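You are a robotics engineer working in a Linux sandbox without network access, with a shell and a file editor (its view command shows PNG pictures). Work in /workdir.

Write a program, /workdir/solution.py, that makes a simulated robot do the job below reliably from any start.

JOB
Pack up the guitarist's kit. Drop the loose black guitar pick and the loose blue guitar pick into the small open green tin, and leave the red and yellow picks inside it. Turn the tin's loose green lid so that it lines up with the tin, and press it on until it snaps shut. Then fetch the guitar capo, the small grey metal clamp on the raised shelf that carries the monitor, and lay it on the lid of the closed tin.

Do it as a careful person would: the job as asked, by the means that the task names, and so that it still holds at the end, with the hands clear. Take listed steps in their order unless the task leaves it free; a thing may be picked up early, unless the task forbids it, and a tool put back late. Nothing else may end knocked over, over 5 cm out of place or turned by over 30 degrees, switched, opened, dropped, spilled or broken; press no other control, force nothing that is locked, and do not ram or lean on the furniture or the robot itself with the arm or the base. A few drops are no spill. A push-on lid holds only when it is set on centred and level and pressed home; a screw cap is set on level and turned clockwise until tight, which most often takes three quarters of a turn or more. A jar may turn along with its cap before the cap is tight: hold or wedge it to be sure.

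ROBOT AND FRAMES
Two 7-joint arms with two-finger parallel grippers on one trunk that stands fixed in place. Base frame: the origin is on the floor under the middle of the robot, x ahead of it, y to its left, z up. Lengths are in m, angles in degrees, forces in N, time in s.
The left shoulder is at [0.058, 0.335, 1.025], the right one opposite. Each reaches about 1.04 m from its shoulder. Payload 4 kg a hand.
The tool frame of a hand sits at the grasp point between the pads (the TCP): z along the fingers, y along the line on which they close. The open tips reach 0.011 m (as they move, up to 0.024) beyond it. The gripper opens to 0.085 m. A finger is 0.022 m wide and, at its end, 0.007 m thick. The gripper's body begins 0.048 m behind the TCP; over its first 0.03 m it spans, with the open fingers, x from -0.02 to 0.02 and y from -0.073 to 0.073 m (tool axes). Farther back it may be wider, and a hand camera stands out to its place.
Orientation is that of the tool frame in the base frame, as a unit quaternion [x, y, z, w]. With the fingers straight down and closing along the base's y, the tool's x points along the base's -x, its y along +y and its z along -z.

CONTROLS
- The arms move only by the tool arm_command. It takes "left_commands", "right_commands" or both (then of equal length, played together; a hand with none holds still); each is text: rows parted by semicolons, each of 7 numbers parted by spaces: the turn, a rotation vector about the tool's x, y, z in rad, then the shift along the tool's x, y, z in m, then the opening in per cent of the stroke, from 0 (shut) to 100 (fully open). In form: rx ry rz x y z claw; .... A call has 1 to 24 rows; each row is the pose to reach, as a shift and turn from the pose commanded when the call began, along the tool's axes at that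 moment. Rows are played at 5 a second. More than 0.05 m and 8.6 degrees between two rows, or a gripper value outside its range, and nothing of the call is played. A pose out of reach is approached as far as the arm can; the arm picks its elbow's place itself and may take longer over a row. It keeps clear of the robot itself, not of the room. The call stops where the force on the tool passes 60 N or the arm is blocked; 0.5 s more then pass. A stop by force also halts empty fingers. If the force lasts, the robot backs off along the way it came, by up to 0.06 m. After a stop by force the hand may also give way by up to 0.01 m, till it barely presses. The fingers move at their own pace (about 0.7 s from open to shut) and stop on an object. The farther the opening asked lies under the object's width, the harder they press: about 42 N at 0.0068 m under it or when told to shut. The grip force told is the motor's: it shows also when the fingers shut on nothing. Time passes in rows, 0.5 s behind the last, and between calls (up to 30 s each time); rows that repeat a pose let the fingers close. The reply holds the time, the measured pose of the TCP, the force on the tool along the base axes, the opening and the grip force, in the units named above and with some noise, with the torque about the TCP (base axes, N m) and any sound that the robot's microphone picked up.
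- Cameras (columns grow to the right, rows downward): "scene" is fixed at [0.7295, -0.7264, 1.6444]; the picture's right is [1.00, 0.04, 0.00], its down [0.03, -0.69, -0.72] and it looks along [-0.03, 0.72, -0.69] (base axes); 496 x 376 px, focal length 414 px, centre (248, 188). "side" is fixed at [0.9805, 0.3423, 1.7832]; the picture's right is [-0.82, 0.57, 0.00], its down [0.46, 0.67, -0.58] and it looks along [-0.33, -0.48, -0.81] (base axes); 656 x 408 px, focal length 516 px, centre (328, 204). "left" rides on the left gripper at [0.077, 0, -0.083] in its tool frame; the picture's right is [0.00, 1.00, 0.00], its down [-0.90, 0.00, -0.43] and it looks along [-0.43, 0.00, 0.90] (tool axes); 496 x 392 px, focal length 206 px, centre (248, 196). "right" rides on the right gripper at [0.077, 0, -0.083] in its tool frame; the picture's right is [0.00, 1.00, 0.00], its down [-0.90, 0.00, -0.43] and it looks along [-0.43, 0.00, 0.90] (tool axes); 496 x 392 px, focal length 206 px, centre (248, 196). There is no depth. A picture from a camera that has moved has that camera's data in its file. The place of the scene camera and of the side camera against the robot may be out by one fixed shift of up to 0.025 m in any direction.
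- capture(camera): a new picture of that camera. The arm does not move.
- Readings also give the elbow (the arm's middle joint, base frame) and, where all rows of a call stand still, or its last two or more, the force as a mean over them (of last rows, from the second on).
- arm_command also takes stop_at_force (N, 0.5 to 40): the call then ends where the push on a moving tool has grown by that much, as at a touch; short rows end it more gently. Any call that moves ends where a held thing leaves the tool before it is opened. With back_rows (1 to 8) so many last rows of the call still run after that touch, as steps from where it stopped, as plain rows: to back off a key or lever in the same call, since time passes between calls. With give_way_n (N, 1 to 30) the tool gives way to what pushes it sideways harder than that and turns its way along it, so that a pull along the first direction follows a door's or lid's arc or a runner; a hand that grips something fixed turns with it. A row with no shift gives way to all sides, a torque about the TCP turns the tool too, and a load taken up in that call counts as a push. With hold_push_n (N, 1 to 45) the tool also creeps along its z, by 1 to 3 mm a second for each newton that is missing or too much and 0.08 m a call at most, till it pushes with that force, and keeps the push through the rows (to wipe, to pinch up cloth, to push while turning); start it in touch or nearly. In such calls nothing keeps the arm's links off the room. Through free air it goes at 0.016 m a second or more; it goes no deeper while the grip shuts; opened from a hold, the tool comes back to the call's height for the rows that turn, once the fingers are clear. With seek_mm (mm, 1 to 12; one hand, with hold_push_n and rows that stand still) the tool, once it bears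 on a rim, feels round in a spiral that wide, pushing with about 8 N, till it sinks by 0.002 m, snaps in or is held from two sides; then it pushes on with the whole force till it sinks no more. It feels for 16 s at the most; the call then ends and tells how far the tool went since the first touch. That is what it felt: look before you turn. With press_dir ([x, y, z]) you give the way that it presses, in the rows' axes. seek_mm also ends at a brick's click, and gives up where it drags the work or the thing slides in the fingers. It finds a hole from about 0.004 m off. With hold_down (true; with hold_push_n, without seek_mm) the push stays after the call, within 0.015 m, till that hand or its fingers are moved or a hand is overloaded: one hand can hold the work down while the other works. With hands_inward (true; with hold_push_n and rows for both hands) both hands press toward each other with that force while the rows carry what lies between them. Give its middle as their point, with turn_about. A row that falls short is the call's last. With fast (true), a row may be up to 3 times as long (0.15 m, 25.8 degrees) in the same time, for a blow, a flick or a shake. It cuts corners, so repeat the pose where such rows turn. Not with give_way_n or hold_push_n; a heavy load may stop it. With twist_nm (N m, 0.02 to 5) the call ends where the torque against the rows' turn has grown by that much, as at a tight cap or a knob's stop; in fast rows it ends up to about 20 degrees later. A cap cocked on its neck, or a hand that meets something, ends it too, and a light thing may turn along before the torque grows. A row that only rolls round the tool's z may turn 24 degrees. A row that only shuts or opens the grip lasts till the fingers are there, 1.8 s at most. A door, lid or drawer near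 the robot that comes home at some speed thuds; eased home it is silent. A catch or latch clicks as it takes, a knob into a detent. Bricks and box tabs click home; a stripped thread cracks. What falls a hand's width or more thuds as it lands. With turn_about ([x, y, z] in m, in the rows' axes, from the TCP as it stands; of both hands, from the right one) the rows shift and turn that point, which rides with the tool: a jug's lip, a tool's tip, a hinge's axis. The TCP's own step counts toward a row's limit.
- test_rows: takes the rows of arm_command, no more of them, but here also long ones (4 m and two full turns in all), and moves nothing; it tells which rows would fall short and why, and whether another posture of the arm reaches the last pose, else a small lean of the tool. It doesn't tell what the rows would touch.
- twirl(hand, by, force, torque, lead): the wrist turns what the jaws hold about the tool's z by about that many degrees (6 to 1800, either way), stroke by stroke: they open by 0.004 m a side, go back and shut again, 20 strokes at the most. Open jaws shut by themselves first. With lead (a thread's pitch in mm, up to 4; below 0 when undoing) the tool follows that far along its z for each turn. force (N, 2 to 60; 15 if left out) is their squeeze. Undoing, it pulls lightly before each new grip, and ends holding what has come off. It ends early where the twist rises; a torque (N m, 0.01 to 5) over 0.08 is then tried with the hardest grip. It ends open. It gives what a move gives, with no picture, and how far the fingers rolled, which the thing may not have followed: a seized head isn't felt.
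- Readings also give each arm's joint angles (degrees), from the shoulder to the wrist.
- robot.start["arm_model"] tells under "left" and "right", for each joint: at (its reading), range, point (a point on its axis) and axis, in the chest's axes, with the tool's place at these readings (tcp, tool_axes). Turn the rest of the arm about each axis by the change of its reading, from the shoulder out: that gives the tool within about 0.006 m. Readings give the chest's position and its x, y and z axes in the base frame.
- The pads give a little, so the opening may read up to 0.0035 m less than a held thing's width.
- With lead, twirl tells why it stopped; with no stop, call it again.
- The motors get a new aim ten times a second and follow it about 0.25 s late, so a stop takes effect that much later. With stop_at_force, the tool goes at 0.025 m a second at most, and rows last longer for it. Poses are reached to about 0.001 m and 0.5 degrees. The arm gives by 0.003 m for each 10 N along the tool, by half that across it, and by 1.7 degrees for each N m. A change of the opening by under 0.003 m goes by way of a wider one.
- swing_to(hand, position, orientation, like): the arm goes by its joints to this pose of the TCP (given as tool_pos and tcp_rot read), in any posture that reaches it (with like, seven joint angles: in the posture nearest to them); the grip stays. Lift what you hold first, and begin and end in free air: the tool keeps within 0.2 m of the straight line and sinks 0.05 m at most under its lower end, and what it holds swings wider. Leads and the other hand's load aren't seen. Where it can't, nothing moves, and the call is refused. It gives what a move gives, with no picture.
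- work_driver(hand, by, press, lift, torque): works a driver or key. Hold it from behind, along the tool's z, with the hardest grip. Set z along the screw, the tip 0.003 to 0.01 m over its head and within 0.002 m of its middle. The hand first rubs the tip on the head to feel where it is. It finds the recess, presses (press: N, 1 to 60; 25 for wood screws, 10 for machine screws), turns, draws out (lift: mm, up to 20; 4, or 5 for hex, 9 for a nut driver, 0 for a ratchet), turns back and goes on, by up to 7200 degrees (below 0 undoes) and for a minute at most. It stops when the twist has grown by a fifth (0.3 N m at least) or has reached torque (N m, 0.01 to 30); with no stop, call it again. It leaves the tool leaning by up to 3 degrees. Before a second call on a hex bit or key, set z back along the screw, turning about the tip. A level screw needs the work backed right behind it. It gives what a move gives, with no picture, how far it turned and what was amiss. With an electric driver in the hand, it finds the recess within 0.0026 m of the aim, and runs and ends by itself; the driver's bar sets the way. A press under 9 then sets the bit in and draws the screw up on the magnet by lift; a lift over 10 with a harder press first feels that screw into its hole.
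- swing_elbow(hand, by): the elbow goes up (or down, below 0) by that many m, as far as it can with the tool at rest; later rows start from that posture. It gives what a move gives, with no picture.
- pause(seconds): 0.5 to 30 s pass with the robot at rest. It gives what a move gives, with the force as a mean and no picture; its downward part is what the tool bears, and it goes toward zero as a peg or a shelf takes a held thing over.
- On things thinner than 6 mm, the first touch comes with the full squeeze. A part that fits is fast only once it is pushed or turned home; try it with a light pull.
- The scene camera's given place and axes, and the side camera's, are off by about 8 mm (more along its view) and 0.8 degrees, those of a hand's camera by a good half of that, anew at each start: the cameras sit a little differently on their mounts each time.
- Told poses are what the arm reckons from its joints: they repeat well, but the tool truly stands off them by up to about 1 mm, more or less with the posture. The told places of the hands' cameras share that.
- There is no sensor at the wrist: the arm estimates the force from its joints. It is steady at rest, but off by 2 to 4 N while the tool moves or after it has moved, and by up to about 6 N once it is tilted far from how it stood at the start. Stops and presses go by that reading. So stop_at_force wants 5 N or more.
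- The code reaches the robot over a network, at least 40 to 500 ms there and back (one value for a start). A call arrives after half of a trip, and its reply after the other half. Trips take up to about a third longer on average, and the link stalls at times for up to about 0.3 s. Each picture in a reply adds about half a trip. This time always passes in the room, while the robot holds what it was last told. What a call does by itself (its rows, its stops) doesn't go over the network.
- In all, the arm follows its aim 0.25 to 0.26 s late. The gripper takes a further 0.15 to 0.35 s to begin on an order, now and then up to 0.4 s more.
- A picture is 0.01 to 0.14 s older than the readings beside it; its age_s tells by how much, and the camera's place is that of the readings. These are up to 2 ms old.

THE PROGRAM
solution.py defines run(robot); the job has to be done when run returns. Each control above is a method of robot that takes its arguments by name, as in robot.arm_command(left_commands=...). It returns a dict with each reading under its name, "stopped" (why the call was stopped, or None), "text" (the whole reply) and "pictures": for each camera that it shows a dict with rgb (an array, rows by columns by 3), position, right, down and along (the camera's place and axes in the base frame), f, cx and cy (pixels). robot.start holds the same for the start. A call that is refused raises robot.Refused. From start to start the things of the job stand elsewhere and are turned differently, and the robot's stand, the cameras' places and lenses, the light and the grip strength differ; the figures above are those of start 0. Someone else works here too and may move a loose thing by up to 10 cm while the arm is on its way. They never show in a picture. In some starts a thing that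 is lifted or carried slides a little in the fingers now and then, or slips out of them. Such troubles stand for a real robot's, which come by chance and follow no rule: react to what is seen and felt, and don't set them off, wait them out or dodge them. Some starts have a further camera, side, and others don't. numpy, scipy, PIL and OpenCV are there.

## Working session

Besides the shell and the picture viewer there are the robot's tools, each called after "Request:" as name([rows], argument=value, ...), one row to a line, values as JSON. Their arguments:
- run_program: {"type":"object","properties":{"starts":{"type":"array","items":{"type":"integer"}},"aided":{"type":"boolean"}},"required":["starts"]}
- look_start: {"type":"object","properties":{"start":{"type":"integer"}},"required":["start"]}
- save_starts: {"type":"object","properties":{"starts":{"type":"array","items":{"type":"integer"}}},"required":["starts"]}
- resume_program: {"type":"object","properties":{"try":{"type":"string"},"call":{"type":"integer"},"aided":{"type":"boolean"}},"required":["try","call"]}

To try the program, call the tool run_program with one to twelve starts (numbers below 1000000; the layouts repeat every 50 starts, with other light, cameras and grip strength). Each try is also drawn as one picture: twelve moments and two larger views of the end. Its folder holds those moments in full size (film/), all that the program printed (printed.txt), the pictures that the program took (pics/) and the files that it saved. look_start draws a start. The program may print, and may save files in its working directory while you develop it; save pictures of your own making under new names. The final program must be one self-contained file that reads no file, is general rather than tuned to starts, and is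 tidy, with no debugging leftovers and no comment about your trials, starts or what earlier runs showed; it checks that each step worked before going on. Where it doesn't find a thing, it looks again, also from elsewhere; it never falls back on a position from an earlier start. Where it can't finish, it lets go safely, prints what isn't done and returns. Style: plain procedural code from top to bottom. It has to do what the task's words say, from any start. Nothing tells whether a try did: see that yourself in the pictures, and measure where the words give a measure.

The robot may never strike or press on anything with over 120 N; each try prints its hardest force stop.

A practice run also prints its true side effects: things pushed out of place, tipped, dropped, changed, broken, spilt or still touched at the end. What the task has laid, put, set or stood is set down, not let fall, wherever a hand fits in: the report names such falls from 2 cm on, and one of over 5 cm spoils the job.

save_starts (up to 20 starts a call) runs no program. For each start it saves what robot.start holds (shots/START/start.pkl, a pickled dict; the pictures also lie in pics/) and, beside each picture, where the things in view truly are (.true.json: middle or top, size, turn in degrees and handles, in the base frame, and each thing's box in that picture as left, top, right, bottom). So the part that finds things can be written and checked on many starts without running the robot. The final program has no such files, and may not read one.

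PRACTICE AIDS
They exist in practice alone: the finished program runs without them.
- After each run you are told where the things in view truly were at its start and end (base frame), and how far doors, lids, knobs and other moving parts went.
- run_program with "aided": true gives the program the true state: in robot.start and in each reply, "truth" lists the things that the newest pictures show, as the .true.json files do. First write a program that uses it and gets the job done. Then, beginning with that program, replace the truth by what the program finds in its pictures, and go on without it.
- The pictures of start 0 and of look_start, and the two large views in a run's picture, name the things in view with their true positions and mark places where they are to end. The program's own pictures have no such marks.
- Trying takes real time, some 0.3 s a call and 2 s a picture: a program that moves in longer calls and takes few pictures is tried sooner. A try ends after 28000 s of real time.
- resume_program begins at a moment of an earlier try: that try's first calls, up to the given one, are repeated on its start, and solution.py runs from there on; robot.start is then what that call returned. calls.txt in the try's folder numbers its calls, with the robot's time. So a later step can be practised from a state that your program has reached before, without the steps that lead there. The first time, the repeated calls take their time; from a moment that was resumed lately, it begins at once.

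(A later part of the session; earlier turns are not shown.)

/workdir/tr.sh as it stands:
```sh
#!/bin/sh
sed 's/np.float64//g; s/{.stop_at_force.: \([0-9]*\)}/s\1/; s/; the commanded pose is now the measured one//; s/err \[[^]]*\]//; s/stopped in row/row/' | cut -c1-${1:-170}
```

Request:
run_program(starts=[128,151,83,84,85,87,89,113,114,115,116,117], aided=true)

```text
start 128: the program ran to its end; ended at 197 s after 94 calls; force stops 0; side effects: none; picture: runs/064_start128/film.png
truly, at the start (base frame, m): guitar pick middle [0.539, 0.006, 0.821], turned -2.0 degrees; pick tin middle [0.687, -0.022, 0.83], turned -73.0 degrees; guitar pick middle [0.575, -0.093, 0.821], turned -16.0 degrees; guitar capo middle [0.988, -0.308, 0.987], turned -93.0 degrees; tin lid middle [0.63, 0.2, 0.824], turned -90.0 degrees
truly, at the end (base frame, m): guitar pick middle [0.696, -0.031, 0.825], turned 123.0 degrees; pick tin middle [0.687, -0.019, 0.83], turned -72.0 degrees; guitar pick middle [0.686, -0.019, 0.826], turned 27.0 degrees; guitar capo middle [0.689, -0.013, 0.853], turned -49.0 degrees; tin lid middle [0.687, -0.019, 0.839], turned -72.0 degrees; gel wrist rest middle [0.596, -0.61, 0.828]; keypad zero key middle [0.71, -0.472, 0.827], slid to -0.0 (shut 0.0, open 0.002); pop filter middle [0.378, -0.865, 1.02], turned to -0.0 degrees (shut 0.0, open -60.0); back arrow key middle [0.71, -0.403, 0.827], slid to -0.0 (shut 0.0, open 0.002); second ctrl key middle [0.71, -0.376, 0.827], slid to -0.0 (shut 0.0, open 0.002); keypad enter key middle [0.719, -0.517, 0.827], slid to -0.0 (shut 0.0, open 0.002); second fn key middle [0.71, -0.353, 0.827], slid to -0.0 (shut 0.0, open 0.002); menu key middle [0.71, -0.332, 0.827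], slid to -0.0 (shut 0.0, open 0.002); second shift key middle [0.728, -0.364, 0.827], slid to -0.0 (shut 0.0, open 0.002); second alt key middle [0.71, -0.309, 0.827], slid to -0.0 (shut 0.0, open 0.002); instant print middle [0.825, 0.472, 0.981], turned -86.0 degrees
truly, parts that move: forward arrow key slides from 0 (shut) to 2 (open) mm: -0 at the start, -0 to -0 on the way, -0 at the end; keypad zero key slides from 0 (shut) to 2 (open) mm: -0 at the start, -0 to -0 on the way, -0 at the end; down arrow key slides from 0 (shut) to 2 (open) mm: -0 at the start, -0 to -0 on the way, -0 at the end; back arrow key slides from 0 (shut) to 2 (open) mm: -0 at the start, -0 to -0 on the way, -0 at the end; second ctrl key slides from 0 (shut) to 2 (open) mm: -0 at the start, -0 to -0 on the way, -0 at the end; pop filter turns from 0 (shut) to -60 (open) degrees: -0 at the start, -0 to -0 on the way, -0 at the end; second fn key slides from 0 (shut) to 2 (open) mm: -0 at the start, -0 to -0 on the way, -0 at the end; keypad enter key slides from 0 (shut) to 2 (open) mm: -0 at the start, -0 to -0 on the way, -0 at the end
Done.

start 151: the program ran to its end; ended at 207 s after 104 calls; force stops 0; side effects: none; picture: runs/064_start151/film.png
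truly, at the start (base frame, m): guitar pick middle [0.621, -0.009, 0.821], turned -82.0 degrees; pick tin middle [0.559, 0.043, 0.83], turned 155.0 degrees; guitar pick middle [0.757, 0.148, 0.821], turned 14.0 degrees; guitar capo middle [0.988, -0.308, 0.987], turned -93.0 degrees; tin lid middle [0.63, 0.2, 0.824], turned -90.0 degrees; guitar pick middle [0.565, 0.059, 0.825], turned -115.0 degrees; guitar pick middle [0.549, 0.026, 0.825], turned -115.0 degrees
truly, at the end (base frame, m): guitar pick middle [0.562, 0.037, 0.826], turned -30.0 degrees; pick tin middle [0.562, 0.037, 0.83], turned 155.0 degrees; guitar pick middle [0.56, 0.037, 0.827], turned -30.0 degrees; guitar capo middle [0.565, 0.042, 0.853], turned -69.0 degrees; tin lid middle [0.562, 0.037, 0.839], turned 155.0 degrees; gel wrist rest middle [0.596, -0.61, 0.828]; pop filter middle [0.378, -0.865, 1.02], turned to -0.0 degrees (shut 0.0, open -60.0); down arrow key middle [0.71, -0.421, 0.827], slid to -0.0 (shut 0.0, open 0.002); back arrow key middle [0.71, -0.403, 0.827], slid to -0.0 (shut 0.0, open 0.002); second ctrl key middle [0.71, -0.376, 0.827], slid to -0.0 (shut 0.0, open 0.002); second fn key middle [0.71, -0.353, 0.827], slid to -0.0 (shut 0.0, open 0.002); up arrow key middle [0.728, -0.421, 0.827], slid to -0.0 (shut 0.0, open 0.002); menu key middle [0.71, -0.332, 0.827], slid to -0.0 (shut 0.0, open 0.002); second shift key middle [0.728, -0.364, 0.827], slid to -0.0 (shut 0.0, open 0.002); second alt key middle [0.71, -0.309, 0.827], slid to -0.0 (shut 0.0, open 0.002); instant print middle [0.825, 0.472, 0.981], turned -86.0 degrees
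truly, parts that move: keypad zero key slides from 0 (shut) to 2 (open) mm: -0 at the start, -0 to -0 on the way, -0 at the end; down arrow key slides from 0 (shut) to 2 (open) mm: -0 at the start, -0 to -0 on the way, -0 at the end; back arrow key slides from 0 (shut) to 2 (open) mm: -0 at the start, -0 to -0 on the way, -0 at the end; second ctrl key slides from 0 (shut) to 2 (open) mm: -0 at the start, -0 to -0 on the way, -0 at the end; pop filter turns from 0 (shut) to -60 (open) degrees: -0 at the start, -0 to -0 on the way, -0 at the end; second fn key slides from 0 (shut) to 2 (open) mm: -0 at the start, -0 to -0 on the way, -0 at the end; keypad enter key slides from 0 (shut) to 2 (open) mm: -0 at the start, -0 to -0 on the way, -0 at the end; up arrow key slides from 0 (shut) to 2 (open) mm: -0 at the start, -0 to -0 on the way, -0 at the end
Done.

start 83: the program ran to its end; ended at 320 s after 179 calls; force stops 0; side effects: none; picture: runs/064_start83/film.png
truly, at the start (base frame, m): guitar pick middle [0.716, 0.09, 0.821], turned -95.0 degrees; pick tin middle [0.61, -0.03, 0.83], turned -113.0 degrees; guitar pick middle [0.814, -0.036, 0.821], turned 73.0 degrees; guitar capo middle [0.988, -0.308, 0.987], turned -93.0 degrees; tin lid middle [0.63, 0.2, 0.824], turned -90.0 degrees; guitar pick middle [0.594, -0.025, 0.825], turned -23.0 degrees; guitar pick middle [0.627, -0.039, 0.825], turned -23.0 degrees; alt key middle [0.71, -0.176, 0.827], slid to -0.0 (shut 0.0, open 0.002); fn key middle [0.71, -0.153, 0.827], slid to -0.0 (shut 0.0, open 0.002); space key middle [0.71, -0.243, 0.827], slid to -0.0 (shut 0.0, open 0.002); ctrl key middle [0.71, -0.128, 0.827], slid to -0.0 (shut 0.0, open 0.002)
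truly, at the end (base frame, m): guitar pick middle [0.615, -0.036, 0.825], turned -34.0 degrees; pick tin middle [0.613, -0.035, 0.83], turned -112.0 degrees; guitar pick middle [0.616, -0.036, 0.827], turned -32.0 degrees; guitar capo middle [0.617, -0.033, 0.853], turned -49.0 degrees; tin lid middle [0.614, -0.035, 0.839], turned -113.0 degrees; gel wrist rest middle [0.596, -0.609, 0.828]; keypad zero key middle [0.71, -0.471, 0.827], slid to -0.0 (shut 0.0, open 0.002); forward arrow key middle [0.71, -0.439, 0.827], slid to -0.0 (shut 0.0, open 0.002); pop filter middle [0.378, -0.865, 1.02], turned to -0.0 degrees (shut 0.0, open -60.0); down arrow key middle [0.71, -0.421, 0.827], slid to -0.0 (shut 0.0, open 0.002); keypad dot key middle [0.71, -0.499, 0.827], slid to -0.0 (shut 0.0, open 0.002); back arrow key middle [0.71, -0.403, 0.827], slid to -0.0 (shut 0.0, open 0.002); second ctrl key middle [0.71, -0.375, 0.827], slid to -0.0 (shut 0.0, open 0.002); keypad enter key middle [0.719, -0.517, 0.827], slid to -0.0 (shut 0.0, open 0.002); second fn key middle [0.71, -0.353, 0.827], slid to -0.0 (shut 0.0, open 0.002); keypad one key middle [0.728, -0.462, 0.827], slid to -0.0 (shut 0.0, open 0.002)
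truly, parts that move: alt key slides from 0 (shut) to 2 (open) mm: -0 at the start, -0 to -0 on the way, -0 at the end; fn key slides from 0 (shut) to 2 (open) mm: -0 at the start, -0 to -0 on the way, -0 at the end; space key slides from 0 (shut) to 2 (open) mm: -0 at the start, -0 to -0 on the way, -0 at the end; ctrl key slides from 0 (shut) to 2 (open) mm: -0 at the start, -0 to -0 on the way, -0 at the end; forward arrow key slides from 0 (shut) to 2 (open) mm: -0 at the start, -0 to -0 on the way, -0 at the end; keypad zero key slides from 0 (shut) to 2 (open) mm: -0 at the start, -0 to -0 on the way, -0 at the end; down arrow key slides from 0 (shut) to 2 (open) mm: -0 at the start, -0 to -0 on the way, -0 at the end; back arrow key slides from 0 (shut) to 2 (open) mm: -0 at the start, -0 to -0 on the way, -0 at the end
Done.

start 84: the program ran to its end; ended at 235 s after 107 calls; force stops 0; side effects: none; picture: runs/064_start84/film.png
truly, at the start (base frame, m): guitar pick middle [0.771, 0.065, 0.821], turned -106.0 degrees; pick tin middle [0.768, 0.001, 0.83], turned -170.0 degrees; guitar pick middle [0.813, 0.296, 0.821], turned 80.0 degrees; guitar capo middle [0.988, -0.308, 0.987], turned -93.0 degrees; tin lid middle [0.63, 0.2, 0.824], turned -90.0 degrees
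truly, at the end (base frame, m): guitar pick middle [0.766, 0.013, 0.826], turned -95.0 degrees; pick tin middle [0.775, -0.002, 0.83], turned -171.0 degrees; guitar pick middle [0.777, -0.007, 0.826], turned 41.0 degrees; guitar capo middle [0.777, -0.001, 0.852], turned -79.0 degrees; tin lid middle [0.775, -0.002, 0.838], turned -171.0 degrees; gel wrist rest middle [0.596, -0.61, 0.828]; pop filter middle [0.378, -0.865, 1.02], turned to -0.0 degrees (shut 0.0, open -60.0); keypad zero key middle [0.71, -0.472, 0.827], slid to -0.0 (shut 0.0, open 0.002); back arrow key middle [0.71, -0.403, 0.827], slid to -0.0 (shut 0.0, open 0.002); second ctrl key middle [0.71, -0.376, 0.827], slid to -0.0 (shut 0.0, open 0.002); keypad enter key middle [0.719, -0.517, 0.827], slid to -0.0 (shut 0.0, open 0.002); second fn key middle [0.71, -0.353, 0.827], slid to -0.0 (shut 0.0, open 0.002); menu key middle [0.71, -0.332, 0.827], slid to -0.0 (shut 0.0, open 0.002); second shift key middle [0.728, -0.364, 0.827], slid to -0.0 (shut 0.0, open 0.002); second alt key middle [0.71, -0.309, 0.827], slid to -0.0 (shut 0.0, open 0.002); instant print middle [0.825, 0.472, 0.981], turned -86.0 degrees
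truly, parts that move: keypad zero key slides from 0 (shut) to 2 (open) mm: -0 at the start, -0 to -0 on the way, -0 at the end; back arrow key slides from 0 (shut) to 2 (open) mm: -0 at the start, -0 to -0 on the way, -0 at the end; second ctrl key slides from 0 (shut) to 2 (open) mm: -0 at the start, -0 to -0 on the way, -0 at the end; pop filter turns from 0 (shut) to -60 (open) degrees: -0 at the start, -0 to -0 on the way, -0 at the end; second fn key slides from 0 (shut) to 2 (open) mm: -0 at the start, -0 to -0 on the way, -0 at the end; keypad enter key slides from 0 (shut) to 2 (open) mm: -0 at the start, -0 to -0 on the way, -0 at the end; menu key slides from 0 (shut) to 2 (open) mm: -0 at the start, -0 to -0 on the way, -0 at the end; second shift key slides from 0 (shut) to 2 (open) mm: -0 at the start, -0 to -0 on the way, -0 at the end
Done.

start 85: the program ran to its end; ended at 469 s after 242 calls; force stops 0; side effects: pick tin/cap on the floor; kb enter was pressed out of turn; kb keypad four was pressed out of turn; picture: runs/064_start85/film.png
truly, at the start (base frame, m): guitar pick middle [0.695, 0.057, 0.821], turned 4.0 degrees; pick tin middle [0.539, -0.049, 0.83], turned -67.0 degrees; guitar pick middle [0.845, 0.132, 0.821], turned 106.0 degrees; guitar capo middle [0.988, -0.308, 0.987], turned -93.0 degrees; tin lid middle [0.63, 0.2, 0.824], turned -90.0 degrees; guitar pick middle [0.524, -0.057, 0.825], turned 23.0 degrees; guitar pick middle [0.557, -0.043, 0.825], turned 23.0 degrees
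truly, at the end (base frame, m): guitar pick middle [0.538, -0.04, 0.826], turned 32.0 degrees; pick tin middle [0.539, -0.049, 0.83], turned -67.0 degrees; guitar pick middle [0.536, -0.036, 0.827], turned 142.0 degrees; guitar capo middle [0.988, -0.308, 0.987], turned -93.0 degrees; tin lid middle [0.395, 0.035, 0.004], turned 64.0 degrees; gel wrist rest middle [0.596, -0.61, 0.828]; keypad zero key middle [0.708, -0.471, 0.827], slid to -0.0 (shut 0.0, open 0.002); forward arrow key middle [0.708, -0.439, 0.827], slid to -0.0 (shut 0.0, open 0.002); pop filter middle [0.378, -0.865, 1.02], turned to -0.0 degrees (shut 0.0, open -60.0); down arrow key middle [0.708, -0.42, 0.827], slid to -0.0 (shut 0.0, open 0.002); back arrow key middle [0.708, -0.402, 0.827], slid to -0.0 (shut 0.0, open 0.002); second ctrl key middle [0.708, -0.375, 0.827], slid to -0.0 (shut 0.0, open 0.002); keypad enter key middle [0.717, -0.516, 0.827], slid to -0.0 (shut 0.0, open 0.002); keypad one key middle [0.726, -0.462, 0.827], slid to -0.0 (shut 0.0, open 0.002); keypad two key middle [0.726, -0.48, 0.827], slid to -0.0 (shut 0.0, open 0.002); second fn key middle [0.709, -0.352, 0.827], slid to -0.0 (shut 0.0, open 0.002)
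truly, parts that move: forward arrow key slides from 0 (shut) to 2 (open) mm: -0 at the start, -0 to -0 on the way, -0 at the end; keypad zero key slides from 0 (shut) to 2 (open) mm: -0 at the start, -0 to -0 on the way, -0 at the end; down arrow key slides from 0 (shut) to 2 (open) mm: -0 at the start, -0 to -0 on the way, -0 at the end; back arrow key slides from 0 (shut) to 2 (open) mm: -0 at the start, -0 to -0 on the way, -0 at the end; second ctrl key slides from 0 (shut) to 2 (open) mm: -0 at the start, -0 to -0 on the way, -0 at the end; pop filter turns from 0 (shut) to -60 (open) degrees: -0 at the start, -0 to -0 on the way, -0 at the end; second fn key slides from 0 (shut) to 2 (open) mm: -0 at the start, -0 to -0 on the way, -0 at the end; keypad enter key slides from 0 (shut) to 2 (open) mm: -0 at the start, -0 to -0 on the way, -0 at the end
Not done: lid pressed on, capo on the lid

start 87: the program ran to its end; ended at 194 s after 101 calls; force stops 0; side effects: none; picture: runs/064_start87/film.png
truly, at the start (base frame, m): guitar pick middle [0.617, -0.018, 0.821], turned -63.0 degrees; pick tin middle [0.673, 0.106, 0.83], turned -13.0 degrees; guitar pick middle [0.649, -0.048, 0.821], turned 160.0 degrees; guitar capo middle [0.988, -0.308, 0.987], turned -93.0 degrees; tin lid middle [0.63, 0.2, 0.824], turned -90.0 degrees
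truly, at the end (base frame, m): guitar pick middle [0.676, 0.097, 0.826], turned -21.0 degrees; pick tin middle [0.677, 0.098, 0.83], turned -13.0 degrees; guitar pick middle [0.677, 0.097, 0.827], turned 159.0 degrees; guitar capo middle [0.679, 0.101, 0.852], turned -70.0 degrees; tin lid middle [0.677, 0.098, 0.838], turned 167.0 degrees; gel wrist rest middle [0.596, -0.61, 0.828]; keypad zero key middle [0.71, -0.472, 0.827], slid to -0.0 (shut 0.0, open 0.002); forward arrow key middle [0.71, -0.44, 0.827], slid to -0.0 (shut 0.0, open 0.002); pop filter middle [0.378, -0.865, 1.02], turned to -0.0 degrees (shut 0.0, open -60.0); down arrow key middle [0.71, -0.421, 0.827], slid to -0.0 (shut 0.0, open 0.002); back arrow key middle [0.71, -0.403, 0.827], slid to -0.0 (shut 0.0, open 0.002); second ctrl key middle [0.71, -0.376, 0.827], slid to -0.0 (shut 0.0, open 0.002); keypad enter key middle [0.719, -0.517, 0.827], slid to -0.0 (shut 0.0, open 0.002); second fn key middle [0.71, -0.353, 0.827], slid to -0.0 (shut 0.0, open 0.002); up arrow key middle [0.728, -0.421, 0.827], slid to -0.0 (shut 0.0, open 0.002); menu key middle [0.71, -0.332, 0.827], slid to -0.0 (shut 0.0, open 0.002)
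truly, parts that move: forward arrow key slides from 0 (shut) to 2 (open) mm: -0 at the start, -0 to -0 on the way, -0 at the end; keypad zero key slides from 0 (shut) to 2 (open) mm: -0 at the start, -0 to -0 on the way, -0 at the end; down arrow key slides from 0 (shut) to 2 (open) mm: -0 at the start, -0 to -0 on the way, -0 at the end; back arrow key slides from 0 (shut) to 2 (open) mm: -0 at the start, -0 to -0 on the way, -0 at the end; second ctrl key slides from 0 (shut) to 2 (open) mm: -0 at the start, -0 to -0 on the way, -0 at the end; pop filter turns from 0 (shut) to -60 (open) degrees: -0 at the start, -0 to -0 on the way, -0 at the end; second fn key slides from 0 (shut) to 2 (open) mm: -0 at the start, -0 to -0 on the way, -0 at the end; keypad enter key slides from 0 (shut) to 2 (open) mm: -0 at the start, -0 to -0 on the way, -0 at the end
Done.

start 89: the program ran to its end; ended at 206 s after 100 calls; force stops 0; side effects: none; picture: runs/064_start89/film.png
truly, at the start (base frame, m): guitar pick middle [0.67, 0.067, 0.821], turned -158.0 degrees; pick tin middle [0.569, 0.003, 0.83], turned -33.0 degrees; guitar pick middle [0.873, 0.112, 0.821], turned 80.0 degrees; guitar capo middle [0.988, -0.308, 0.987], turned -93.0 degrees; tin lid middle [0.63, 0.2, 0.824], turned -90.0 degrees; guitar pick middle [0.581, 0.018, 0.825], turned 57.0 degrees; guitar pick middle [0.561, -0.012, 0.825], turned 57.0 degrees
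truly, at the end (base frame, m): guitar pick middle [0.578, 0.001, 0.825], turned -146.0 degrees; pick tin middle [0.578, 0.001, 0.83], turned -33.0 degrees; guitar pick middle [0.584, 0.001, 0.826], turned 82.0 degrees; guitar capo middle [0.581, 0.003, 0.852], turned -69.0 degrees; tin lid middle [0.578, 0.001, 0.838], turned -33.0 degrees; gel wrist rest middle [0.596, -0.61, 0.828]; pop filter middle [0.378, -0.865, 1.02], turned to -0.0 degrees (shut 0.0, open -60.0); keypad zero key middle [0.71, -0.472, 0.827], slid to -0.0 (shut 0.0, open 0.002); down arrow key middle [0.71, -0.421, 0.827], slid to -0.0 (shut 0.0, open 0.002); back arrow key middle [0.71, -0.403, 0.827], slid to -0.0 (shut 0.0, open 0.002); second ctrl key middle [0.71, -0.376, 0.827], slid to -0.0 (shut 0.0, open 0.002); keypad enter key middle [0.719, -0.517, 0.827], slid to -0.0 (shut 0.0, open 0.002); second fn key middle [0.71, -0.353, 0.827], slid to -0.0 (shut 0.0, open 0.002); up arrow key middle [0.728, -0.421, 0.827], slid to -0.0 (shut 0.0, open 0.002); menu key middle [0.71, -0.332, 0.827], slid to -0.0 (shut 0.0, open 0.002); second shift key middle [0.728, -0.364, 0.827], slid to -0.0 (shut 0.0, open 0.002)
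truly, parts that move: keypad zero key slides from 0 (shut) to 2 (open) mm: -0 at the start, -0 to -0 on the way, -0 at the end; down arrow key slides from 0 (shut) to 2 (open) mm: -0 at the start, -0 to -0 on the way, -0 at the end; back arrow key slides from 0 (shut) to 2 (open) mm: -0 at the start, -0 to -0 on the way, -0 at the end; keypad dot key slides from 0 (shut) to 2 (open) mm: -0 at the start, -0 to -0 on the way, -0 at the end; second ctrl key slides from 0 (shut) to 2 (open) mm: -0 at the start, -0 to -0 on the way, -0 at the end; pop filter turns from 0 (shut) to -60 (open) degrees: -0 at the start, -0 to -0 on the way, -0 at the end; second fn key slides from 0 (shut) to 2 (open) mm: -0 at the start, -0 to -0 on the way, -0 at the end; keypad enter key slides from 0 (shut) to 2 (open) mm: -0 at the start, -0 to -0 on the way, -0 at the end
Done.

start 113: the program ran to its end; ended at 282 s after 162 calls; force stops 0; side effects: none; picture: runs/064_start113/film.png
truly, at the start (base frame, m): guitar pick middle [0.731, -0.128, 0.821], turned -126.0 degrees; pick tin middle [0.825, 0.004, 0.83], turned 95.0 degrees; guitar pick middle [0.83, 0.061, 0.821], turned 98.0 degrees; guitar capo middle [0.988, -0.358, 0.987], turned -93.0 degrees; tin lid middle [0.63, 0.15, 0.824], turned -90.0 degrees; fn key middle [0.71, -0.203, 0.827], slid to -0.0 (shut 0.0, open 0.002); ctrl key middle [0.71, -0.178, 0.827], slid to -0.0 (shut 0.0, open 0.002); alt key middle [0.71, -0.226, 0.827], slid to -0.0 (shut 0.0, open 0.002)
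truly, at the end (base frame, m): guitar pick middle [0.831, 0.0, 0.825], turned -153.0 degrees; pick tin middle [0.831, -0.003, 0.83], turned 95.0 degrees; guitar pick middle [0.836, 0.0, 0.827], turned 91.0 degrees; guitar capo middle [0.836, 0.002, 0.853], turned -60.0 degrees; tin lid middle [0.832, -0.003, 0.839], turned -85.0 degrees; gel wrist rest middle [0.596, -0.659, 0.828]; second shift key middle [0.728, -0.414, 0.827], slid to -0.0 (shut 0.0, open 0.002); instant print middle [0.825, 0.422, 0.981], turned -86.0 degrees; comma key middle [0.728, -0.343, 0.827], slid to -0.0 (shut 0.0, open 0.002); enter key middle [0.747, -0.419, 0.827], slid to -0.0 (shut 0.0, open 0.002); space key middle [0.71, -0.293, 0.827], slid to -0.0 (shut 0.0, open 0.002); letter m key middle [0.728, -0.325, 0.827], slid to -0.0 (shut 0.0, open 0.002)
truly, parts that move: fn key slides from 0 (shut) to 2 (open) mm: -0 at the start, -0 to -0 on the way, -0 at the end; ctrl key slides from 0 (shut) to 2 (open) mm: -0 at the start, -0 to -0 on the way, -0 at the end; alt key slides from 0 (shut) to 2 (open) mm: -0 at the start, -0 to -0 on the way, -0 at the end; second ctrl key slides from 0 (shut) to 2 (open) mm: -0 at the start, -0 to -0 on the way, -0 at the end; second fn key slides from 0 (shut) to 2 (open) mm: -0 at the start, -0 to -0 on the way, -0 at the end; menu key slides from 0 (shut) to 2 (open) mm: -0 at the start, -0 to -0 on the way, -0 at the end; keypad zero key slides from 0 (shut) to 2 (open) mm: -0 at the start, -0 to -0 on the way, -0 at the end; second alt key slides from 0 (shut) to 2 (open) mm: -0 at the start, -0 to -0 on the way, -0 at the end
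Done.

start 114: the program ran to its end; ended at 209 s after 93 calls; force stops 0; side effects: none; picture: runs/064_start114/film.png
truly, at the start (base frame, m): guitar pick middle [0.512, -0.032, 0.821], turned 21.0 degrees; pick tin middle [0.597, 0.014, 0.83], turned 23.0 degrees; guitar pick middle [0.693, 0.04, 0.821], turned -131.0 degrees; guitar capo middle [0.988, -0.308, 0.987], turned -93.0 degrees; tin lid middle [0.63, 0.2, 0.824], turned -90.0 degrees; guitar pick middle [0.591, 0.032, 0.825], turned 113.0 degrees; guitar pick middle [0.605, -0.001, 0.825], turned 113.0 degrees
truly, at the end (base frame, m): guitar pick middle [0.603, 0.01, 0.826], turned 32.0 degrees; pick tin middle [0.604, 0.01, 0.83], turned 22.0 degrees; guitar pick middle [0.602, 0.012, 0.827], turned -144.0 degrees; guitar capo middle [0.605, 0.012, 0.853], turned -59.0 degrees; tin lid middle [0.604, 0.01, 0.839], turned -158.0 degrees; gel wrist rest middle [0.596, -0.61, 0.828]; pop filter middle [0.378, -0.865, 1.02], turned to -0.0 degrees (shut 0.0, open -60.0); keypad zero key middle [0.71, -0.472, 0.827], slid to -0.0 (shut 0.0, open 0.002); forward arrow key middle [0.71, -0.44, 0.827], slid to -0.0 (shut 0.0, open 0.002); down arrow key middle [0.71, -0.421, 0.827], slid to -0.0 (shut 0.0, open 0.002); keypad dot key middle [0.71, -0.499, 0.827], slid to -0.0 (shut 0.0, open 0.002); back arrow key middle [0.71, -0.403, 0.827], slid to -0.0 (shut 0.0, open 0.002); second ctrl key middle [0.71, -0.376, 0.827], slid to -0.0 (shut 0.0, open 0.002); keypad enter key middle [0.719, -0.517, 0.827], slid to -0.0 (shut 0.0, open 0.002); second fn key middle [0.71, -0.353, 0.827], slid to -0.0 (shut 0.0, open 0.002); keypad one key middle [0.728, -0.462, 0.827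], slid to -0.0 (shut 0.0, open 0.002)
truly, parts that move: forward arrow key slides from 0 (shut) to 2 (open) mm: -0 at the start, -0 to -0 on the way, -0 at the end; keypad zero key slides from 0 (shut) to 2 (open) mm: -0 at the start, -0 to -0 on the way, -0 at the end; down arrow key slides from 0 (shut) to 2 (open) mm: -0 at the start, -0 to -0 on the way, -0 at the end; back arrow key slides from 0 (shut) to 2 (open) mm: -0 at the start, -0 to -0 on the way, -0 at the end; keypad dot key slides from 0 (shut) to 2 (open) mm: -0 at the start, -0 to -0 on the way, -0 at the end; second ctrl key slides from 0 (shut) to 2 (open) mm: -0 at the start, -0 to -0 on the way, -0 at the end; pop filter turns from 0 (shut) to -60 (open) degrees: -0 at the start, -0 to -0 on the way, -0 at the end; second fn key slides from 0 (shut) to 2 (open) mm: -0 at the start, -0 to -0 on the way, -0 at the end
Done.

start 115: the program ran to its end; ended at 214 s after 98 calls; force stops 0; side effects: none; picture: runs/064_start115/film.png
truly, at the start (base frame, m): guitar pick middle [0.527, -0.073, 0.821], turned 178.0 degrees; pick tin middle [0.629, -0.061, 0.83], turned 2.0 degrees; guitar pick middle [0.716, -0.129, 0.821], turned -118.0 degrees; guitar capo middle [0.988, -0.358, 0.987], turned -93.0 degrees; tin lid middle [0.63, 0.15, 0.824], turned -90.0 degrees; guitar pick middle [0.63, -0.042, 0.825], turned 92.0 degrees
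truly, at the end (base frame, m): guitar pick middle [0.634, -0.066, 0.826], turned -153.0 degrees; pick tin middle [0.635, -0.066, 0.83], turned 0.0 degrees; guitar pick middle [0.634, -0.064, 0.827], turned -156.0 degrees; guitar capo middle [0.638, -0.063, 0.853], turned -79.0 degrees; tin lid middle [0.635, -0.066, 0.839], turned -180.0 degrees; gel wrist rest middle [0.596, -0.66, 0.828]; back arrow key middle [0.71, -0.453, 0.827], slid to -0.0 (shut 0.0, open 0.002); down arrow key middle [0.71, -0.471, 0.827], slid to -0.0 (shut 0.0, open 0.002); forward arrow key middle [0.71, -0.49, 0.827], slid to -0.0 (shut 0.0, open 0.002); second ctrl key middle [0.71, -0.426, 0.827], slid to -0.0 (shut 0.0, open 0.002); second fn key middle [0.71, -0.403, 0.827], slid to -0.0 (shut 0.0, open 0.002); keypad zero key middle [0.71, -0.522, 0.827], slid to -0.0 (shut 0.0, open 0.002); menu key middle [0.71, -0.382, 0.827], slid to -0.0 (shut 0.0, open 0.002); second alt key middle [0.71, -0.359, 0.827], slid to -0.0 (shut 0.0, open 0.002); up arrow key middle [0.728, -0.471, 0.827], slid to -0.0 (shut 0.0, open 0.002); second shift key middle [0.728, -0.414, 0.827], slid to -0.0 (shut 0.0, open 0.002)
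truly, parts that move: back arrow key slides from 0 (shut) to 2 (open) mm: -0 at the start, -0 to -0 on the way, -0 at the end; down arrow key slides from 0 (shut) to 2 (open) mm: -0 at the start, -0 to -0 on the way, -0 at the end; second ctrl key slides from 0 (shut) to 2 (open) mm: -0 at the start, -0 to -0 on the way, -0 at the end; forward arrow key slides from 0 (shut) to 2 (open) mm: -0 at the start, -0 to -0 on the way, -0 at the end; second fn key slides from 0 (shut) to 2 (open) mm: -0 at the start, -0 to -0 on the way, -0 at the end; keypad zero key slides from 0 (shut) to 2 (open) mm: -0 at the start, -0 to -0 on the way, -0 at the end; menu key slides from 0 (shut) to 2 (open) mm: -0 at the start, -0 to -0 on the way, -0 at the end; second alt key slides from 0 (shut) to 2 (open) mm: -0 at the start, -0 to -0 on the way, -0 at the end
Done.

start 116: the program ran to its end; ended at 254 s after 122 calls; force stops 0; side effects: none; picture: runs/064_start116/film.png
truly, at the start (base frame, m): guitar pick middle [0.775, 0.161, 0.821], turned 131.0 degrees; pick tin middle [0.532, 0.055, 0.83], turned 51.0 degrees; guitar pick middle [0.726, 0.379, 0.821], turned 156.0 degrees; guitar capo middle [0.988, -0.308, 0.987], turned -93.0 degrees; tin lid middle [0.63, 0.2, 0.824], turned -90.0 degrees; guitar pick middle [0.518, 0.068, 0.825], turned 141.0 degrees; guitar pick middle [0.546, 0.046, 0.825], turned 141.0 degrees
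truly, at the end (base frame, m): guitar pick middle [0.54, 0.059, 0.825], turned 151.0 degrees; pick tin middle [0.538, 0.058, 0.83], turned 51.0 degrees; guitar pick middle [0.537, 0.06, 0.827], turned 154.0 degrees; guitar capo middle [0.54, 0.06, 0.852], turned -39.0 degrees; tin lid middle [0.538, 0.058, 0.838], turned -129.0 degrees; gel wrist rest middle [0.596, -0.609, 0.828]; keypad zero key middle [0.71, -0.471, 0.827], slid to -0.0 (shut 0.0, open 0.002); pop filter middle [0.378, -0.865, 1.02], turned to -0.0 degrees (shut 0.0, open -60.0); second ctrl key middle [0.71, -0.375, 0.827], slid to -0.0 (shut 0.0, open 0.002); keypad enter key middle [0.719, -0.517, 0.827], slid to -0.0 (shut 0.0, open 0.002); second shift key middle [0.728, -0.364, 0.827], slid to -0.0 (shut 0.0, open 0.002); instant print middle [0.825, 0.472, 0.981], turned -86.0 degrees
truly, parts that move: keypad zero key slides from 0 (shut) to 2 (open) mm: -0 at the start, -0 to -0 on the way, -0 at the end; keypad dot key slides from 0 (shut) to 2 (open) mm: -0 at the start, -0 to -0 on the way, -0 at the end; second ctrl key slides from 0 (shut) to 2 (open) mm: -0 at the start, -0 to -0 on the way, -0 at the end; second fn key slides from 0 (shut) to 2 (open) mm: -0 at the start, -0 to -0 on the way, -0 at the end; pop filter turns from 0 (shut) to -60 (open) degrees: -0 at the start, -0 to -0 on the way, -0 at the end; keypad enter key slides from 0 (shut) to 2 (open) mm: -0 at the start, -0 to -0 on the way, -0 at the end; menu key slides from 0 (shut) to 2 (open) mm: -0 at the start, -0 to -0 on the way, -0 at the end; keypad three key slides from 0 (shut) to 2 (open) mm: -0 at the start, -0 to -0 on the way, -0 at the end
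Done.

start 117: the program ran to its end; ended at 179 s after 92 calls; force stops 0; side effects: none; picture: runs/064_start117/film.png
truly, at the start (base frame, m): guitar pick middle [0.675, 0.014, 0.821], turned 49.0 degrees; pick tin middle [0.753, -0.007, 0.83], turned 15.0 degrees; guitar pick middle [0.552, -0.002, 0.821], turned -177.0 degrees; guitar capo middle [0.988, -0.358, 0.987], turned -93.0 degrees; tin lid middle [0.63, 0.15, 0.824], turned -90.0 degrees
truly, at the end (base frame, m): guitar pick middle [0.76, -0.01, 0.826], turned 25.0 degrees; pick tin middle [0.762, -0.01, 0.83], turned 15.0 degrees; guitar pick middle [0.76, -0.009, 0.827], turned -155.0 degrees; guitar capo middle [0.762, -0.007, 0.853], turned -69.0 degrees; tin lid middle [0.761, -0.01, 0.839], turned -165.0 degrees; gel wrist rest middle [0.596, -0.66, 0.828]; back arrow key middle [0.71, -0.453, 0.827], slid to -0.0 (shut 0.0, open 0.002); down arrow key middle [0.71, -0.471, 0.827], slid to -0.0 (shut 0.0, open 0.002); forward arrow key middle [0.71, -0.49, 0.827], slid to -0.0 (shut 0.0, open 0.002); second ctrl key middle [0.71, -0.426, 0.827], slid to -0.0 (shut 0.0, open 0.002); second fn key middle [0.71, -0.403, 0.827], slid to -0.0 (shut 0.0, open 0.002); keypad zero key middle [0.71, -0.522, 0.827], slid to -0.0 (shut 0.0, open 0.002); menu key middle [0.71, -0.382, 0.827], slid to -0.0 (shut 0.0, open 0.002); keypad dot key middle [0.71, -0.549, 0.827], slid to -0.0 (shut 0.0, open 0.002); second alt key middle [0.71, -0.359, 0.827], slid to -0.0 (shut 0.0, open 0.002); up arrow key middle [0.728, -0.471, 0.827], slid to -0.0 (shut 0.0, open 0.002)
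truly, parts that move: back arrow key slides from 0 (shut) to 2 (open) mm: -0 at the start, -0 to -0 on the way, -0 at the end; down arrow key slides from 0 (shut) to 2 (open) mm: -0 at the start, -0 to -0 on the way, -0 at the end; second ctrl key slides from 0 (shut) to 2 (open) mm: -0 at the start, -0 to -0 on the way, -0 at the end; forward arrow key slides from 0 (shut) to 2 (open) mm: -0 at the start, -0 to -0 on the way, -0 at the end; second fn key slides from 0 (shut) to 2 (open) mm: -0 at the start, -0 to -0 on the way, -0 at the end; menu key slides from 0 (shut) to 2 (open) mm: -0 at the start, -0 to -0 on the way, -0 at the end; keypad zero key slides from 0 (shut) to 2 (open) mm: -0 at the start, -0 to -0 on the way, -0 at the end; second alt key slides from 0 (shut) to 2 (open) mm: -0 at the start, -0 to -0 on the way, -0 at the end
Done.
```

```bash
cd /workdir && ./sm.py '064*'; grep -A400 -m1 '^LID' runs/064_start85/trace.txt | ./tr.sh 175 | sed 's/ J \[.*//' | head -150
```

```text
064_start83 t=317 looks 31 pbla- pbla+ c+ pblu- pblu- pblu- pblu- pblu- pblu- pblu- pblu+ c- pblu+ c+ L snap+ S:capo C laid+ | Done.
064_start84 t=230 looks 21 pbla- pbla+ c- pblu+ c+ L snap+ S:capo C laid+ | Done.
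064_start85 t=469 looks 63 pbla+ c+ pblu- pblu- pblu- pblu+ c- pblu+ c+ L S:lid L S:lid S:lid L S:lid L S:lid S:lid L S:lid L S:lid L S:lid L S:lid L L S:lid L S:lid S:lid L S:lid | Not done: lid pressed on, capo on the lid
064_start87 t=188 looks 22 pbla+ c+ pblu+ c+ L snap+ S:capo C laid+ | Done.
064_start89 t=200 looks 20 pbla+ c+ pblu+ c+ L snap+ S:capo C laid+ | Done.
064_start113 t=282 looks 33 pbla+ c- pbla- pbla- pbla- pbla- pbla- pbla+ c+ pblu- pblu+ c+ L snap+ S:capo C S:capo C laid+ | Done.
064_start114 t=209 looks 20 pbla+ c+ pblu+ c+ L snap+ S:capo C laid+ | Done.
064_start115 t=210 looks 22 pbla+ c+ pblu+ c+ L snap+ S:capo C laid+ | Done.
064_start116 t=249 looks 24 pbla+ c- pbla+ c- pblu+ c+ L snap+ S:capo C laid- S:capo C laid+ | Done.
064_start117 t=179 looks 20 pbla+ c+ pblu+ c+ L snap+ S:capo C laid+ | Done.
064_start128 t=191 looks 20 pbla+ c+ pblu+ c+ L snap+ S:capo C laid+ | Done.
064_start151 t=197 looks 22 pbla- pbla+ c+ pblu+ c+ L snap+ S:capo C laid+ | Done.
LID ('left', (-0.15625), (23.59375), 12)
  l t=166 [ 0.5379 -0.0488  0.89  ] 24 12  F [-0.4, -1.2, 0.3] g 0.0852 0.1   
  l t=167 [ 0.5379 -0.0488  0.8719] 24 12  F [0.7, -1.6, 0.0] g 0.0852 0.1   
LOOK 17 left inspect
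   saw tin [ 0.5402 -0.0481  0.84   23.2812] off [1.2 0.9] z 0.0 turn 0.3 tilt 0
  l t=169 [ 0.5379 -0.0488  0.89  ] 24 12  F [0.0, -1.2, -0.8] g 0.0852 0.1   
  l t=171 [0.6312 0.199  0.89  ] -0 12  F [-0.1, -0.7, -1.2] g 0.0852 0.0   
  l t=172 [0.6312 0.199  0.8749] -0 12  F [-0.2, 0.2, 0.4] g 0.0852 0.1   
LOOK 18 left inspect
   saw lid [0.6312 0.1997 0.828  0.    ] off [ 1.2 -0.3] z 1.0 turn 0.0 tilt 0
  l t=174 [0.6305 0.1992 0.8549] 0 12  F [-1.2, -0.4, 1.2] g 0.0785 0.0   s8
  l t=176 [0.6305 0.1992 0.8399] 0 12  F [1.0, -1.2, -1.3] g 0.0785 0.0   s5
  l t=178 [0.6305 0.1992 0.8399] 0 12  F [0.9, -0.4, -0.9] g 0.066 34.7   
  l t=180 [0.6305 0.1992 0.8739] 0 12  F [1.0, 0.3, -0.6] g 0.066 35.0   
  l t=183 [ 0.4889 -0.0702  0.8739] 23 12  F [1.2, 0.1, -1.6] g 0.0552 0.1 row 14 (left hand): the held thing left the tool  
  l t=185 [ 0.4885 -0.0696  0.8738] 23 12  F [1.7, 0.6, -1.7] g 0.0713 0.1   
  l t=186 [ 0.4885 -0.0696  0.89  ] 23 12  F [0.4, 0.0, -0.5] g 0.0713 0.0   
SEARCH lid
  l t=186 [ 0.4885 -0.0696  0.9   ] 23 12  F [0.8, -1.9, 0.0] g 0.0713 0.0   
  l t=191 [0.4  0.46 1.1 ] 0 15  F [-0.4, -0.4, -1.5] g 0.0713 0.0   
UNWIND left None [ -9.8  -3.5  15.8 101.9  -5.8  67.7  27. ]
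  r t=199 [ 0.47  -0.03   0.955] 0 25  F [-2.1, -1.3, -0.7] g 0.0852 0.0   
LOOK 19 right lookouts
   saw tin [ 0.518  -0.0153  0.84   25.9375] off [-21.   33.7] z 0.0 turn 2.9 tilt 0
  r t=202 [ 0.52  -0.18   0.955] 25 30  F [-1.8, -0.9, -0.9] g 0.0852 0.1   
LOOK 20 right lookouts
   saw lid [ 0.518  -0.0164  0.841  26.25  ] off [ 4.  -0.4] z -15.0 turn 4.2 tilt 23
LID ('right', (26.25), (25.9375), 12)
  r t=207 [ 0.5173 -0.0167  0.89  ] 26 12  F [-2.1, 0.5, 0.8] g 0.0852 0.0   
  r t=208 [ 0.5173 -0.0167  0.8879] 26 12  F [-3.3, -0.1, 0.8] g 0.0852 0.1   
LOOK 21 right inspect
SEARCH lid
  r t=212 [ 0.5173 -0.0167  0.89  ] 26 12  F [-1.4, -0.2, -0.8] g 0.0852 0.1   
  r t=215 [ 0.47  -0.03   0.955] 0 25  F [-1.2, 0.3, -2.1] g 0.0852 0.0   
LOOK 22 right lookouts
   saw tin [ 0.5179 -0.0154  0.84   26.25  ] off [-21.1  33.6] z 0.0 turn 3.2 tilt 0
  r t=218 [ 0.58  -0.03   0.955] 0 25  F [-1.2, -0.2, 0.4] g 0.0852 0.1   
LOOK 23 right lookouts
   saw lid [ 0.5148 -0.0175  0.841  26.25  ] off [ 0.8 -1.5] z -15.0 turn 4.2 tilt 23
  r t=222 [ 0.5173 -0.0167  0.89  ] 26 12  F [-1.5, -0.1, -0.7] g 0.0852 0.0   
  r t=223 [ 0.5173 -0.0167  0.8879] 26 12  F [-0.4, 0.0, -0.3] g 0.0852 0.1   
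  r t=225 [ 0.5141 -0.0191  0.8679] 26 12  F [-2.7, -0.4, -0.7] g 0.0785 0.0   s8
  r t=227 [ 0.5141 -0.0191  0.8529] 26 12  F [-2.3, -1.2, -3.2] g 0.0785 0.1   s5
  r t=228 [ 0.5141 -0.0191  0.8529] 26 12  F [-1.9, 0.1, -2.6] g 0.0552 0.0   
  r t=230 [ 0.5141 -0.0191  0.8529] 26 12  F [-1.4, -0.1, -2.1] g 0.0713 0.0   
  r t=231 [ 0.5141 -0.0191  0.89  ] 26 12  F [-0.9, 0.9, -1.0] g 0.0713 0.1   
SEARCH lid
  r t=233 [ 0.47  -0.03   0.955] 0 25  F [-0.3, -0.5, -1.5] g 0.0852 0.1   
LOOK 24 right lookouts
   saw tin [ 0.5161 -0.0138  0.84   27.1875] off [-22.9  35.2] z 0.0 turn 4.2 tilt 0
  r t=235 [ 0.58  -0.03   0.955] 0 25  F [-3.3, -1.1, -1.2] g 0.0852 0.0   
LOOK 25 right lookouts
   saw lid [ 0.509  -0.0147  0.828  21.1875] off [-3.  -0.7] z -27.0 turn -2.8 tilt 22
LID ('right', (21.1875), (27.1875), 12)
  r t=240 [ 0.5083 -0.015   0.89  ] 21 12  F [-2.7, -0.9, -0.1] g 0.0852 0.1   
  r t=241 [ 0.5083 -0.015   0.8749] 21 12  F [-2.3, -0.8, 1.0] g 0.0852 0.0   
LOOK 26 right inspect
   saw lid [ 0.513  -0.0156  0.828  24.75  ] off [ 1.  -1.6] z -27.0 turn 0.8 tilt 22
  r t=246 [ 0.5118 -0.0167  0.8549] 25 12  F [-2.2, -1.7, -1.2] g 0.0785 0.1   s8
  r t=248 [ 0.5118 -0.0167  0.8399] 25 12  F [-0.6, -0.1, -0.9] g 0.0785 0.1   s5
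  r t=250 [ 0.5118 -0.0167  0.8399] 25 12  F [0.6, -2.0, 4.9] g 0.0636 27.3   
  r t=251 [ 0.5118 -0.0167  0.8739] 25 12  F [-1.4, 0.1, 0.1] g 0.054 0.1 row 3 (right hand): the held thing left the tool  
  r t=253 [ 0.5116 -0.0148  0.854 ] 25 12  F [-1.1, -0.8, -1.2] g 0.0703 0.1   
  r t=254 [ 0.5116 -0.0148  0.89  ] 25 12  F [-4.2, -2.4, -1.0] g 0.0703 0.1   
SEARCH lid
  r t=256 [ 0.47  -0.03   0.955] 0 25  F [-3.0, -2.0, -1.9] g 0.0852 0.0  ['heard: thud'] 
LOOK 27 right lookouts
   saw tin [ 0.5404 -0.0483  0.84   22.9688] off [1.4 0.7] z 0.0 turn -0.0 tilt 0
  r t=258 [ 0.58  -0.03   0.955] 0 25  F [-0.2, -1.6, -0.1] g 0.0852 0.1   
LOOK 28 right lookouts
   saw tin [ 0.5396 -0.0492  0.84   23.4375] off [ 0.6 -0.2] z 0.0 turn 0.4 tilt 0
  r t=262 [ 0.4  -0.46  1.1 ] 0 15  F [-2.2, -0.5, -0.6] g 0.0852 0.1   
  l t=265 [0.52  0.12  0.955] -30 20  F [0.5, -1.4, -1.3] g 0.0852 0.1   
LOOK 29 left lookouts
   saw tin [ 0.5389 -0.051   0.84   23.125 ] off [-0.1 -2. ] z 0.0 turn 0.1 tilt 0
  l t=269 [0.4  0.46 1.1 ] 0 15  F [-0.5, 0.5, 0.1] g 0.0852 0.1   
  r t=272 [ 0.52  -0.18   0.955] 25 30  F [-1.3, 0.0, -1.2] g 0.0852 0.0   
LOOK 30 right lookouts
   saw tin [ 0.5407 -0.0466  0.84   24.375 ] off [1.7 2.4] z 0.0 turn 1.4 tilt 0
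  r t=275 [ 0.68  -0.03   0.955] -0 30  F [-0.1, 0.3, -0.4] g 0.0852 0.1   
LOOK 31 right lookouts
  r t=280 [ 0.4  -0.46  1.1 ] 0 15  F [-1.7, -0.9, 1.9] g 0.0852 0.2   
  l t=283 [0.47  0.27  0.955] -0 25  F [-0.4, -0.3, -1.3] g 0.0852 0.0   
LOOK 32 left lookouts
  l t=286 [0.68  0.12  0.955] -15 35  F [0.0, -1.3, 0.7] g 0.0852 0.0   
LOOK 33 left lookouts
  l t=288 [0.58  0.27  0.955] 0 25  F [-1.0, -2.6, -0.2] g 0.0852 0.0   
LOOK 34 left lookouts
  l t=290 [0.4  0.46 1.1 ] 0 15  F [0.0, -0.6, 0.4] g 0.0852 0.2   
  r t=294 [ 0.7   -0.22   0.955] 15 35  F [-2.8, 0.0, -0.8] g 0.0852 0.0   
LOOK 35 right lookouts
  r t=298 [ 0.4  -0.46  1.1 ] 0 15  F [1.0, 0.2, 0.4] g 0.0852 0.0   
  l t=301 [0.68  0.25  0.955] -0 30  F [-1.2, -2.9, 0.9] g 0.0852 0.0   
LOOK 36 left lookouts
  l t=305 [0.4  0.46 1.1 ] 0 15  F [0.4, -1.1, 1.4] g 0.0852 0.0   
  r t=308 [ 0.56  -0.38   0.955] 0 25  F [-0.3, 0.3, -0.8] g 0.0852 0.1   
LOOK 37 right lookouts
   saw lid [ 0.735  -0.4203  0.841  -0.9375] off [ 340.  -455.3] z 834.0 turn 25.1 tilt 180
LID ('right', (-0.9375), (24.375), 12)
  r t=312 [ 0.7342 -0.4202  0.89  ] -1 12  F [-3.6, -1.1, -0.3] g 0.0852 0.0   
  r t=314 [ 0.7342 -0.4202  0.8879] -1 12  F [-3.2, -0.1, -0.5] g 0.0852 0.1   
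LOOK 38 right inspect
SEARCH lid
  r t=318 [ 0.7342 -0.4202  0.89  ] -1 12  F [-2.9, -0.5, -2.1] g 0.0852 0.1   
  r t=320 [ 0.56  -0.38   0.955] 0 25  F [-3.1, -0.4, -0.4] g 0.0852 0.1   
LOOK 39 right lookouts
   saw lid [ 0.7346 -0.4211  0.841  -0.5625] off [ 339.6 -456.1] z 834.0 turn 25.4 tilt 180
  r t=325 [ 0.7342 -0.4202  0.89  ] -1 12  F [-1.0, -0.2, -1.4] g 0.0852 0.1   
  r t=326 [ 0.7342 -0.4202  0.8879] -1 12  F [-1.4, -0.4, -1.0] g 0.0852 0.1   
  r t=329 [ 0.748  -0.4208  0.8599] -1 12  F [-2.0, 0.2, -1.5] g 0.0785 0.0   s8
  r t=331 [ 0.748  -0.4208  0.8449] -1 12  F [-1.3, -0.5, -0.9] g 0.0785 0.2   s5
  r t=337 [ 0.748  -0.4208  0.8449] -1 12  F [0.2, 0.5, 3.1] g 0.0552 0.0  ['heard: click, click, click, click'] 
  r t=339 [ 0.748  -0.4208  0.8449] -1 12  F [-2.1, 0.0, -1.3] g 0.0713 0.2   
  r t=340 [ 0.748  -0.4208  0.89  ] -1 12  F [-2.8, 0.2, -2.3] g 0.0713 0.1   
SEARCH lid
  r t=342 [ 0.56  -0.38   0.955] 0 25  F [-2.2, 0.6, 0.2] g 0.0852 0.1   
LOOK 40 right lookouts
   saw lid [ 0.7239 -0.43    0.841  89.625 ] off [ 328.9 -465. ] z 834.0 turn -64.4 tilt 180
LID ('right', (269.625), (24.375), 12)
  r t=349 [ 0.7239 -0.4292  0.89  ] -90 12  F [-1.3, -1.3, -1.2] g 0.0852 0.0   
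  r t=350 [ 0.7239 -0.4292  0.8879] -90 12  F [-2.1, 0.4, -1.0] g 0.0852 0.0   
LOOK 41 right inspect
SEARCH lid
  r t=351 [ 0.7239 -0.4292  0.89  ] -90 12  F [-1.7, -0.5, -1.5] g 0.0852 0.1   
  r t=355 [ 0.56  -0.38   0.955] 0 25  F [-1.2, -1.6, -1.7] g 0.0852 0.1   
LOOK 42 right lookouts
   saw lid [ 0.7535 -0.419   0.841  -0.375 ] off [ 358.5 -454. ] z 834.0 turn 25.6 tilt 180
LID ('right', (-0.375), (24.375), 12)
  r t=360 [ 0.7527 -0.419   0.89  ] -0 12  F [-2.2, -1.4, -2.0] g 0.0852 0.0   
  r t=361 [ 0.7527 -0.419   0.8879] -0 12  F [-2.7, -0.4, -1.1] g 0.0852 0.1   
LOOK 43 right inspect
SEARCH lid
  r t=362 [ 0.7527 -0.419   0.89  ] -0 12  F [-1.6, 0.2, -1.4] g 0.0852 0.1   
  r t=365 [ 0.56  -0.38   0.955] 0 25  F [-0.1, 0.7, -2.3] g 0.0852 0.0   
LOOK 44 right lookouts
  r t=370 [ 0.72  -0.34   0.955] -10 35  F [-2.0, -0.9, -0.6] g 0.0852 0.1   
LOOK 45 right lookouts
   saw lid [ 0.7698 -0.4215  0.828  -0.5625] off [ 374.8 -456.5] z 821.0 turn 25.4 tilt 180
LID ('right', (-0.5625), (24.375), 12)
  r t=377 [ 0.54   -0.0469  0.89  ] 24 12  F [-2.4, 0.8, -0.9] g 0.0852 0.0   
  r t=378 [ 0.54   -0.0469  0.8719] 24 12  F [-1.8, -0.3, -2.4] g 0.0852 0.2   
LOOK 46 right inspect
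   saw tin [ 0.5389 -0.0478  0.84   23.4375] off [-0.1  1.2] z 0.0 turn 0.4 tilt 0
  r t=380 [ 0.54   -0.0469  0.89  ] 24 12  F [-3.3, 1.4, -3.5] g 0.0852 0.0   
  r t=383 [ 0.769  -0.4215  0.89  ] -1 12  F [-1.4, 0.8, -1.1] g 0.0852 0.0   
  r t=384 [ 0.769  -0.4215  0.8749] -1 12  F [-1.2, -1.5, -1.9] g 0.0852 0.0   
LOOK 47 right inspect
SEARCH lid
  r t=386 [ 0.769  -0.4215  0.89  ] -1 12  F [-2.5, -0.4, -0.8] g 0.0852 0.1   
  r t=387 [ 0.72  -0.34   0.955] -10 35  F [-2.8, -0.6, -1.7] g 0.0852 0.1   
```

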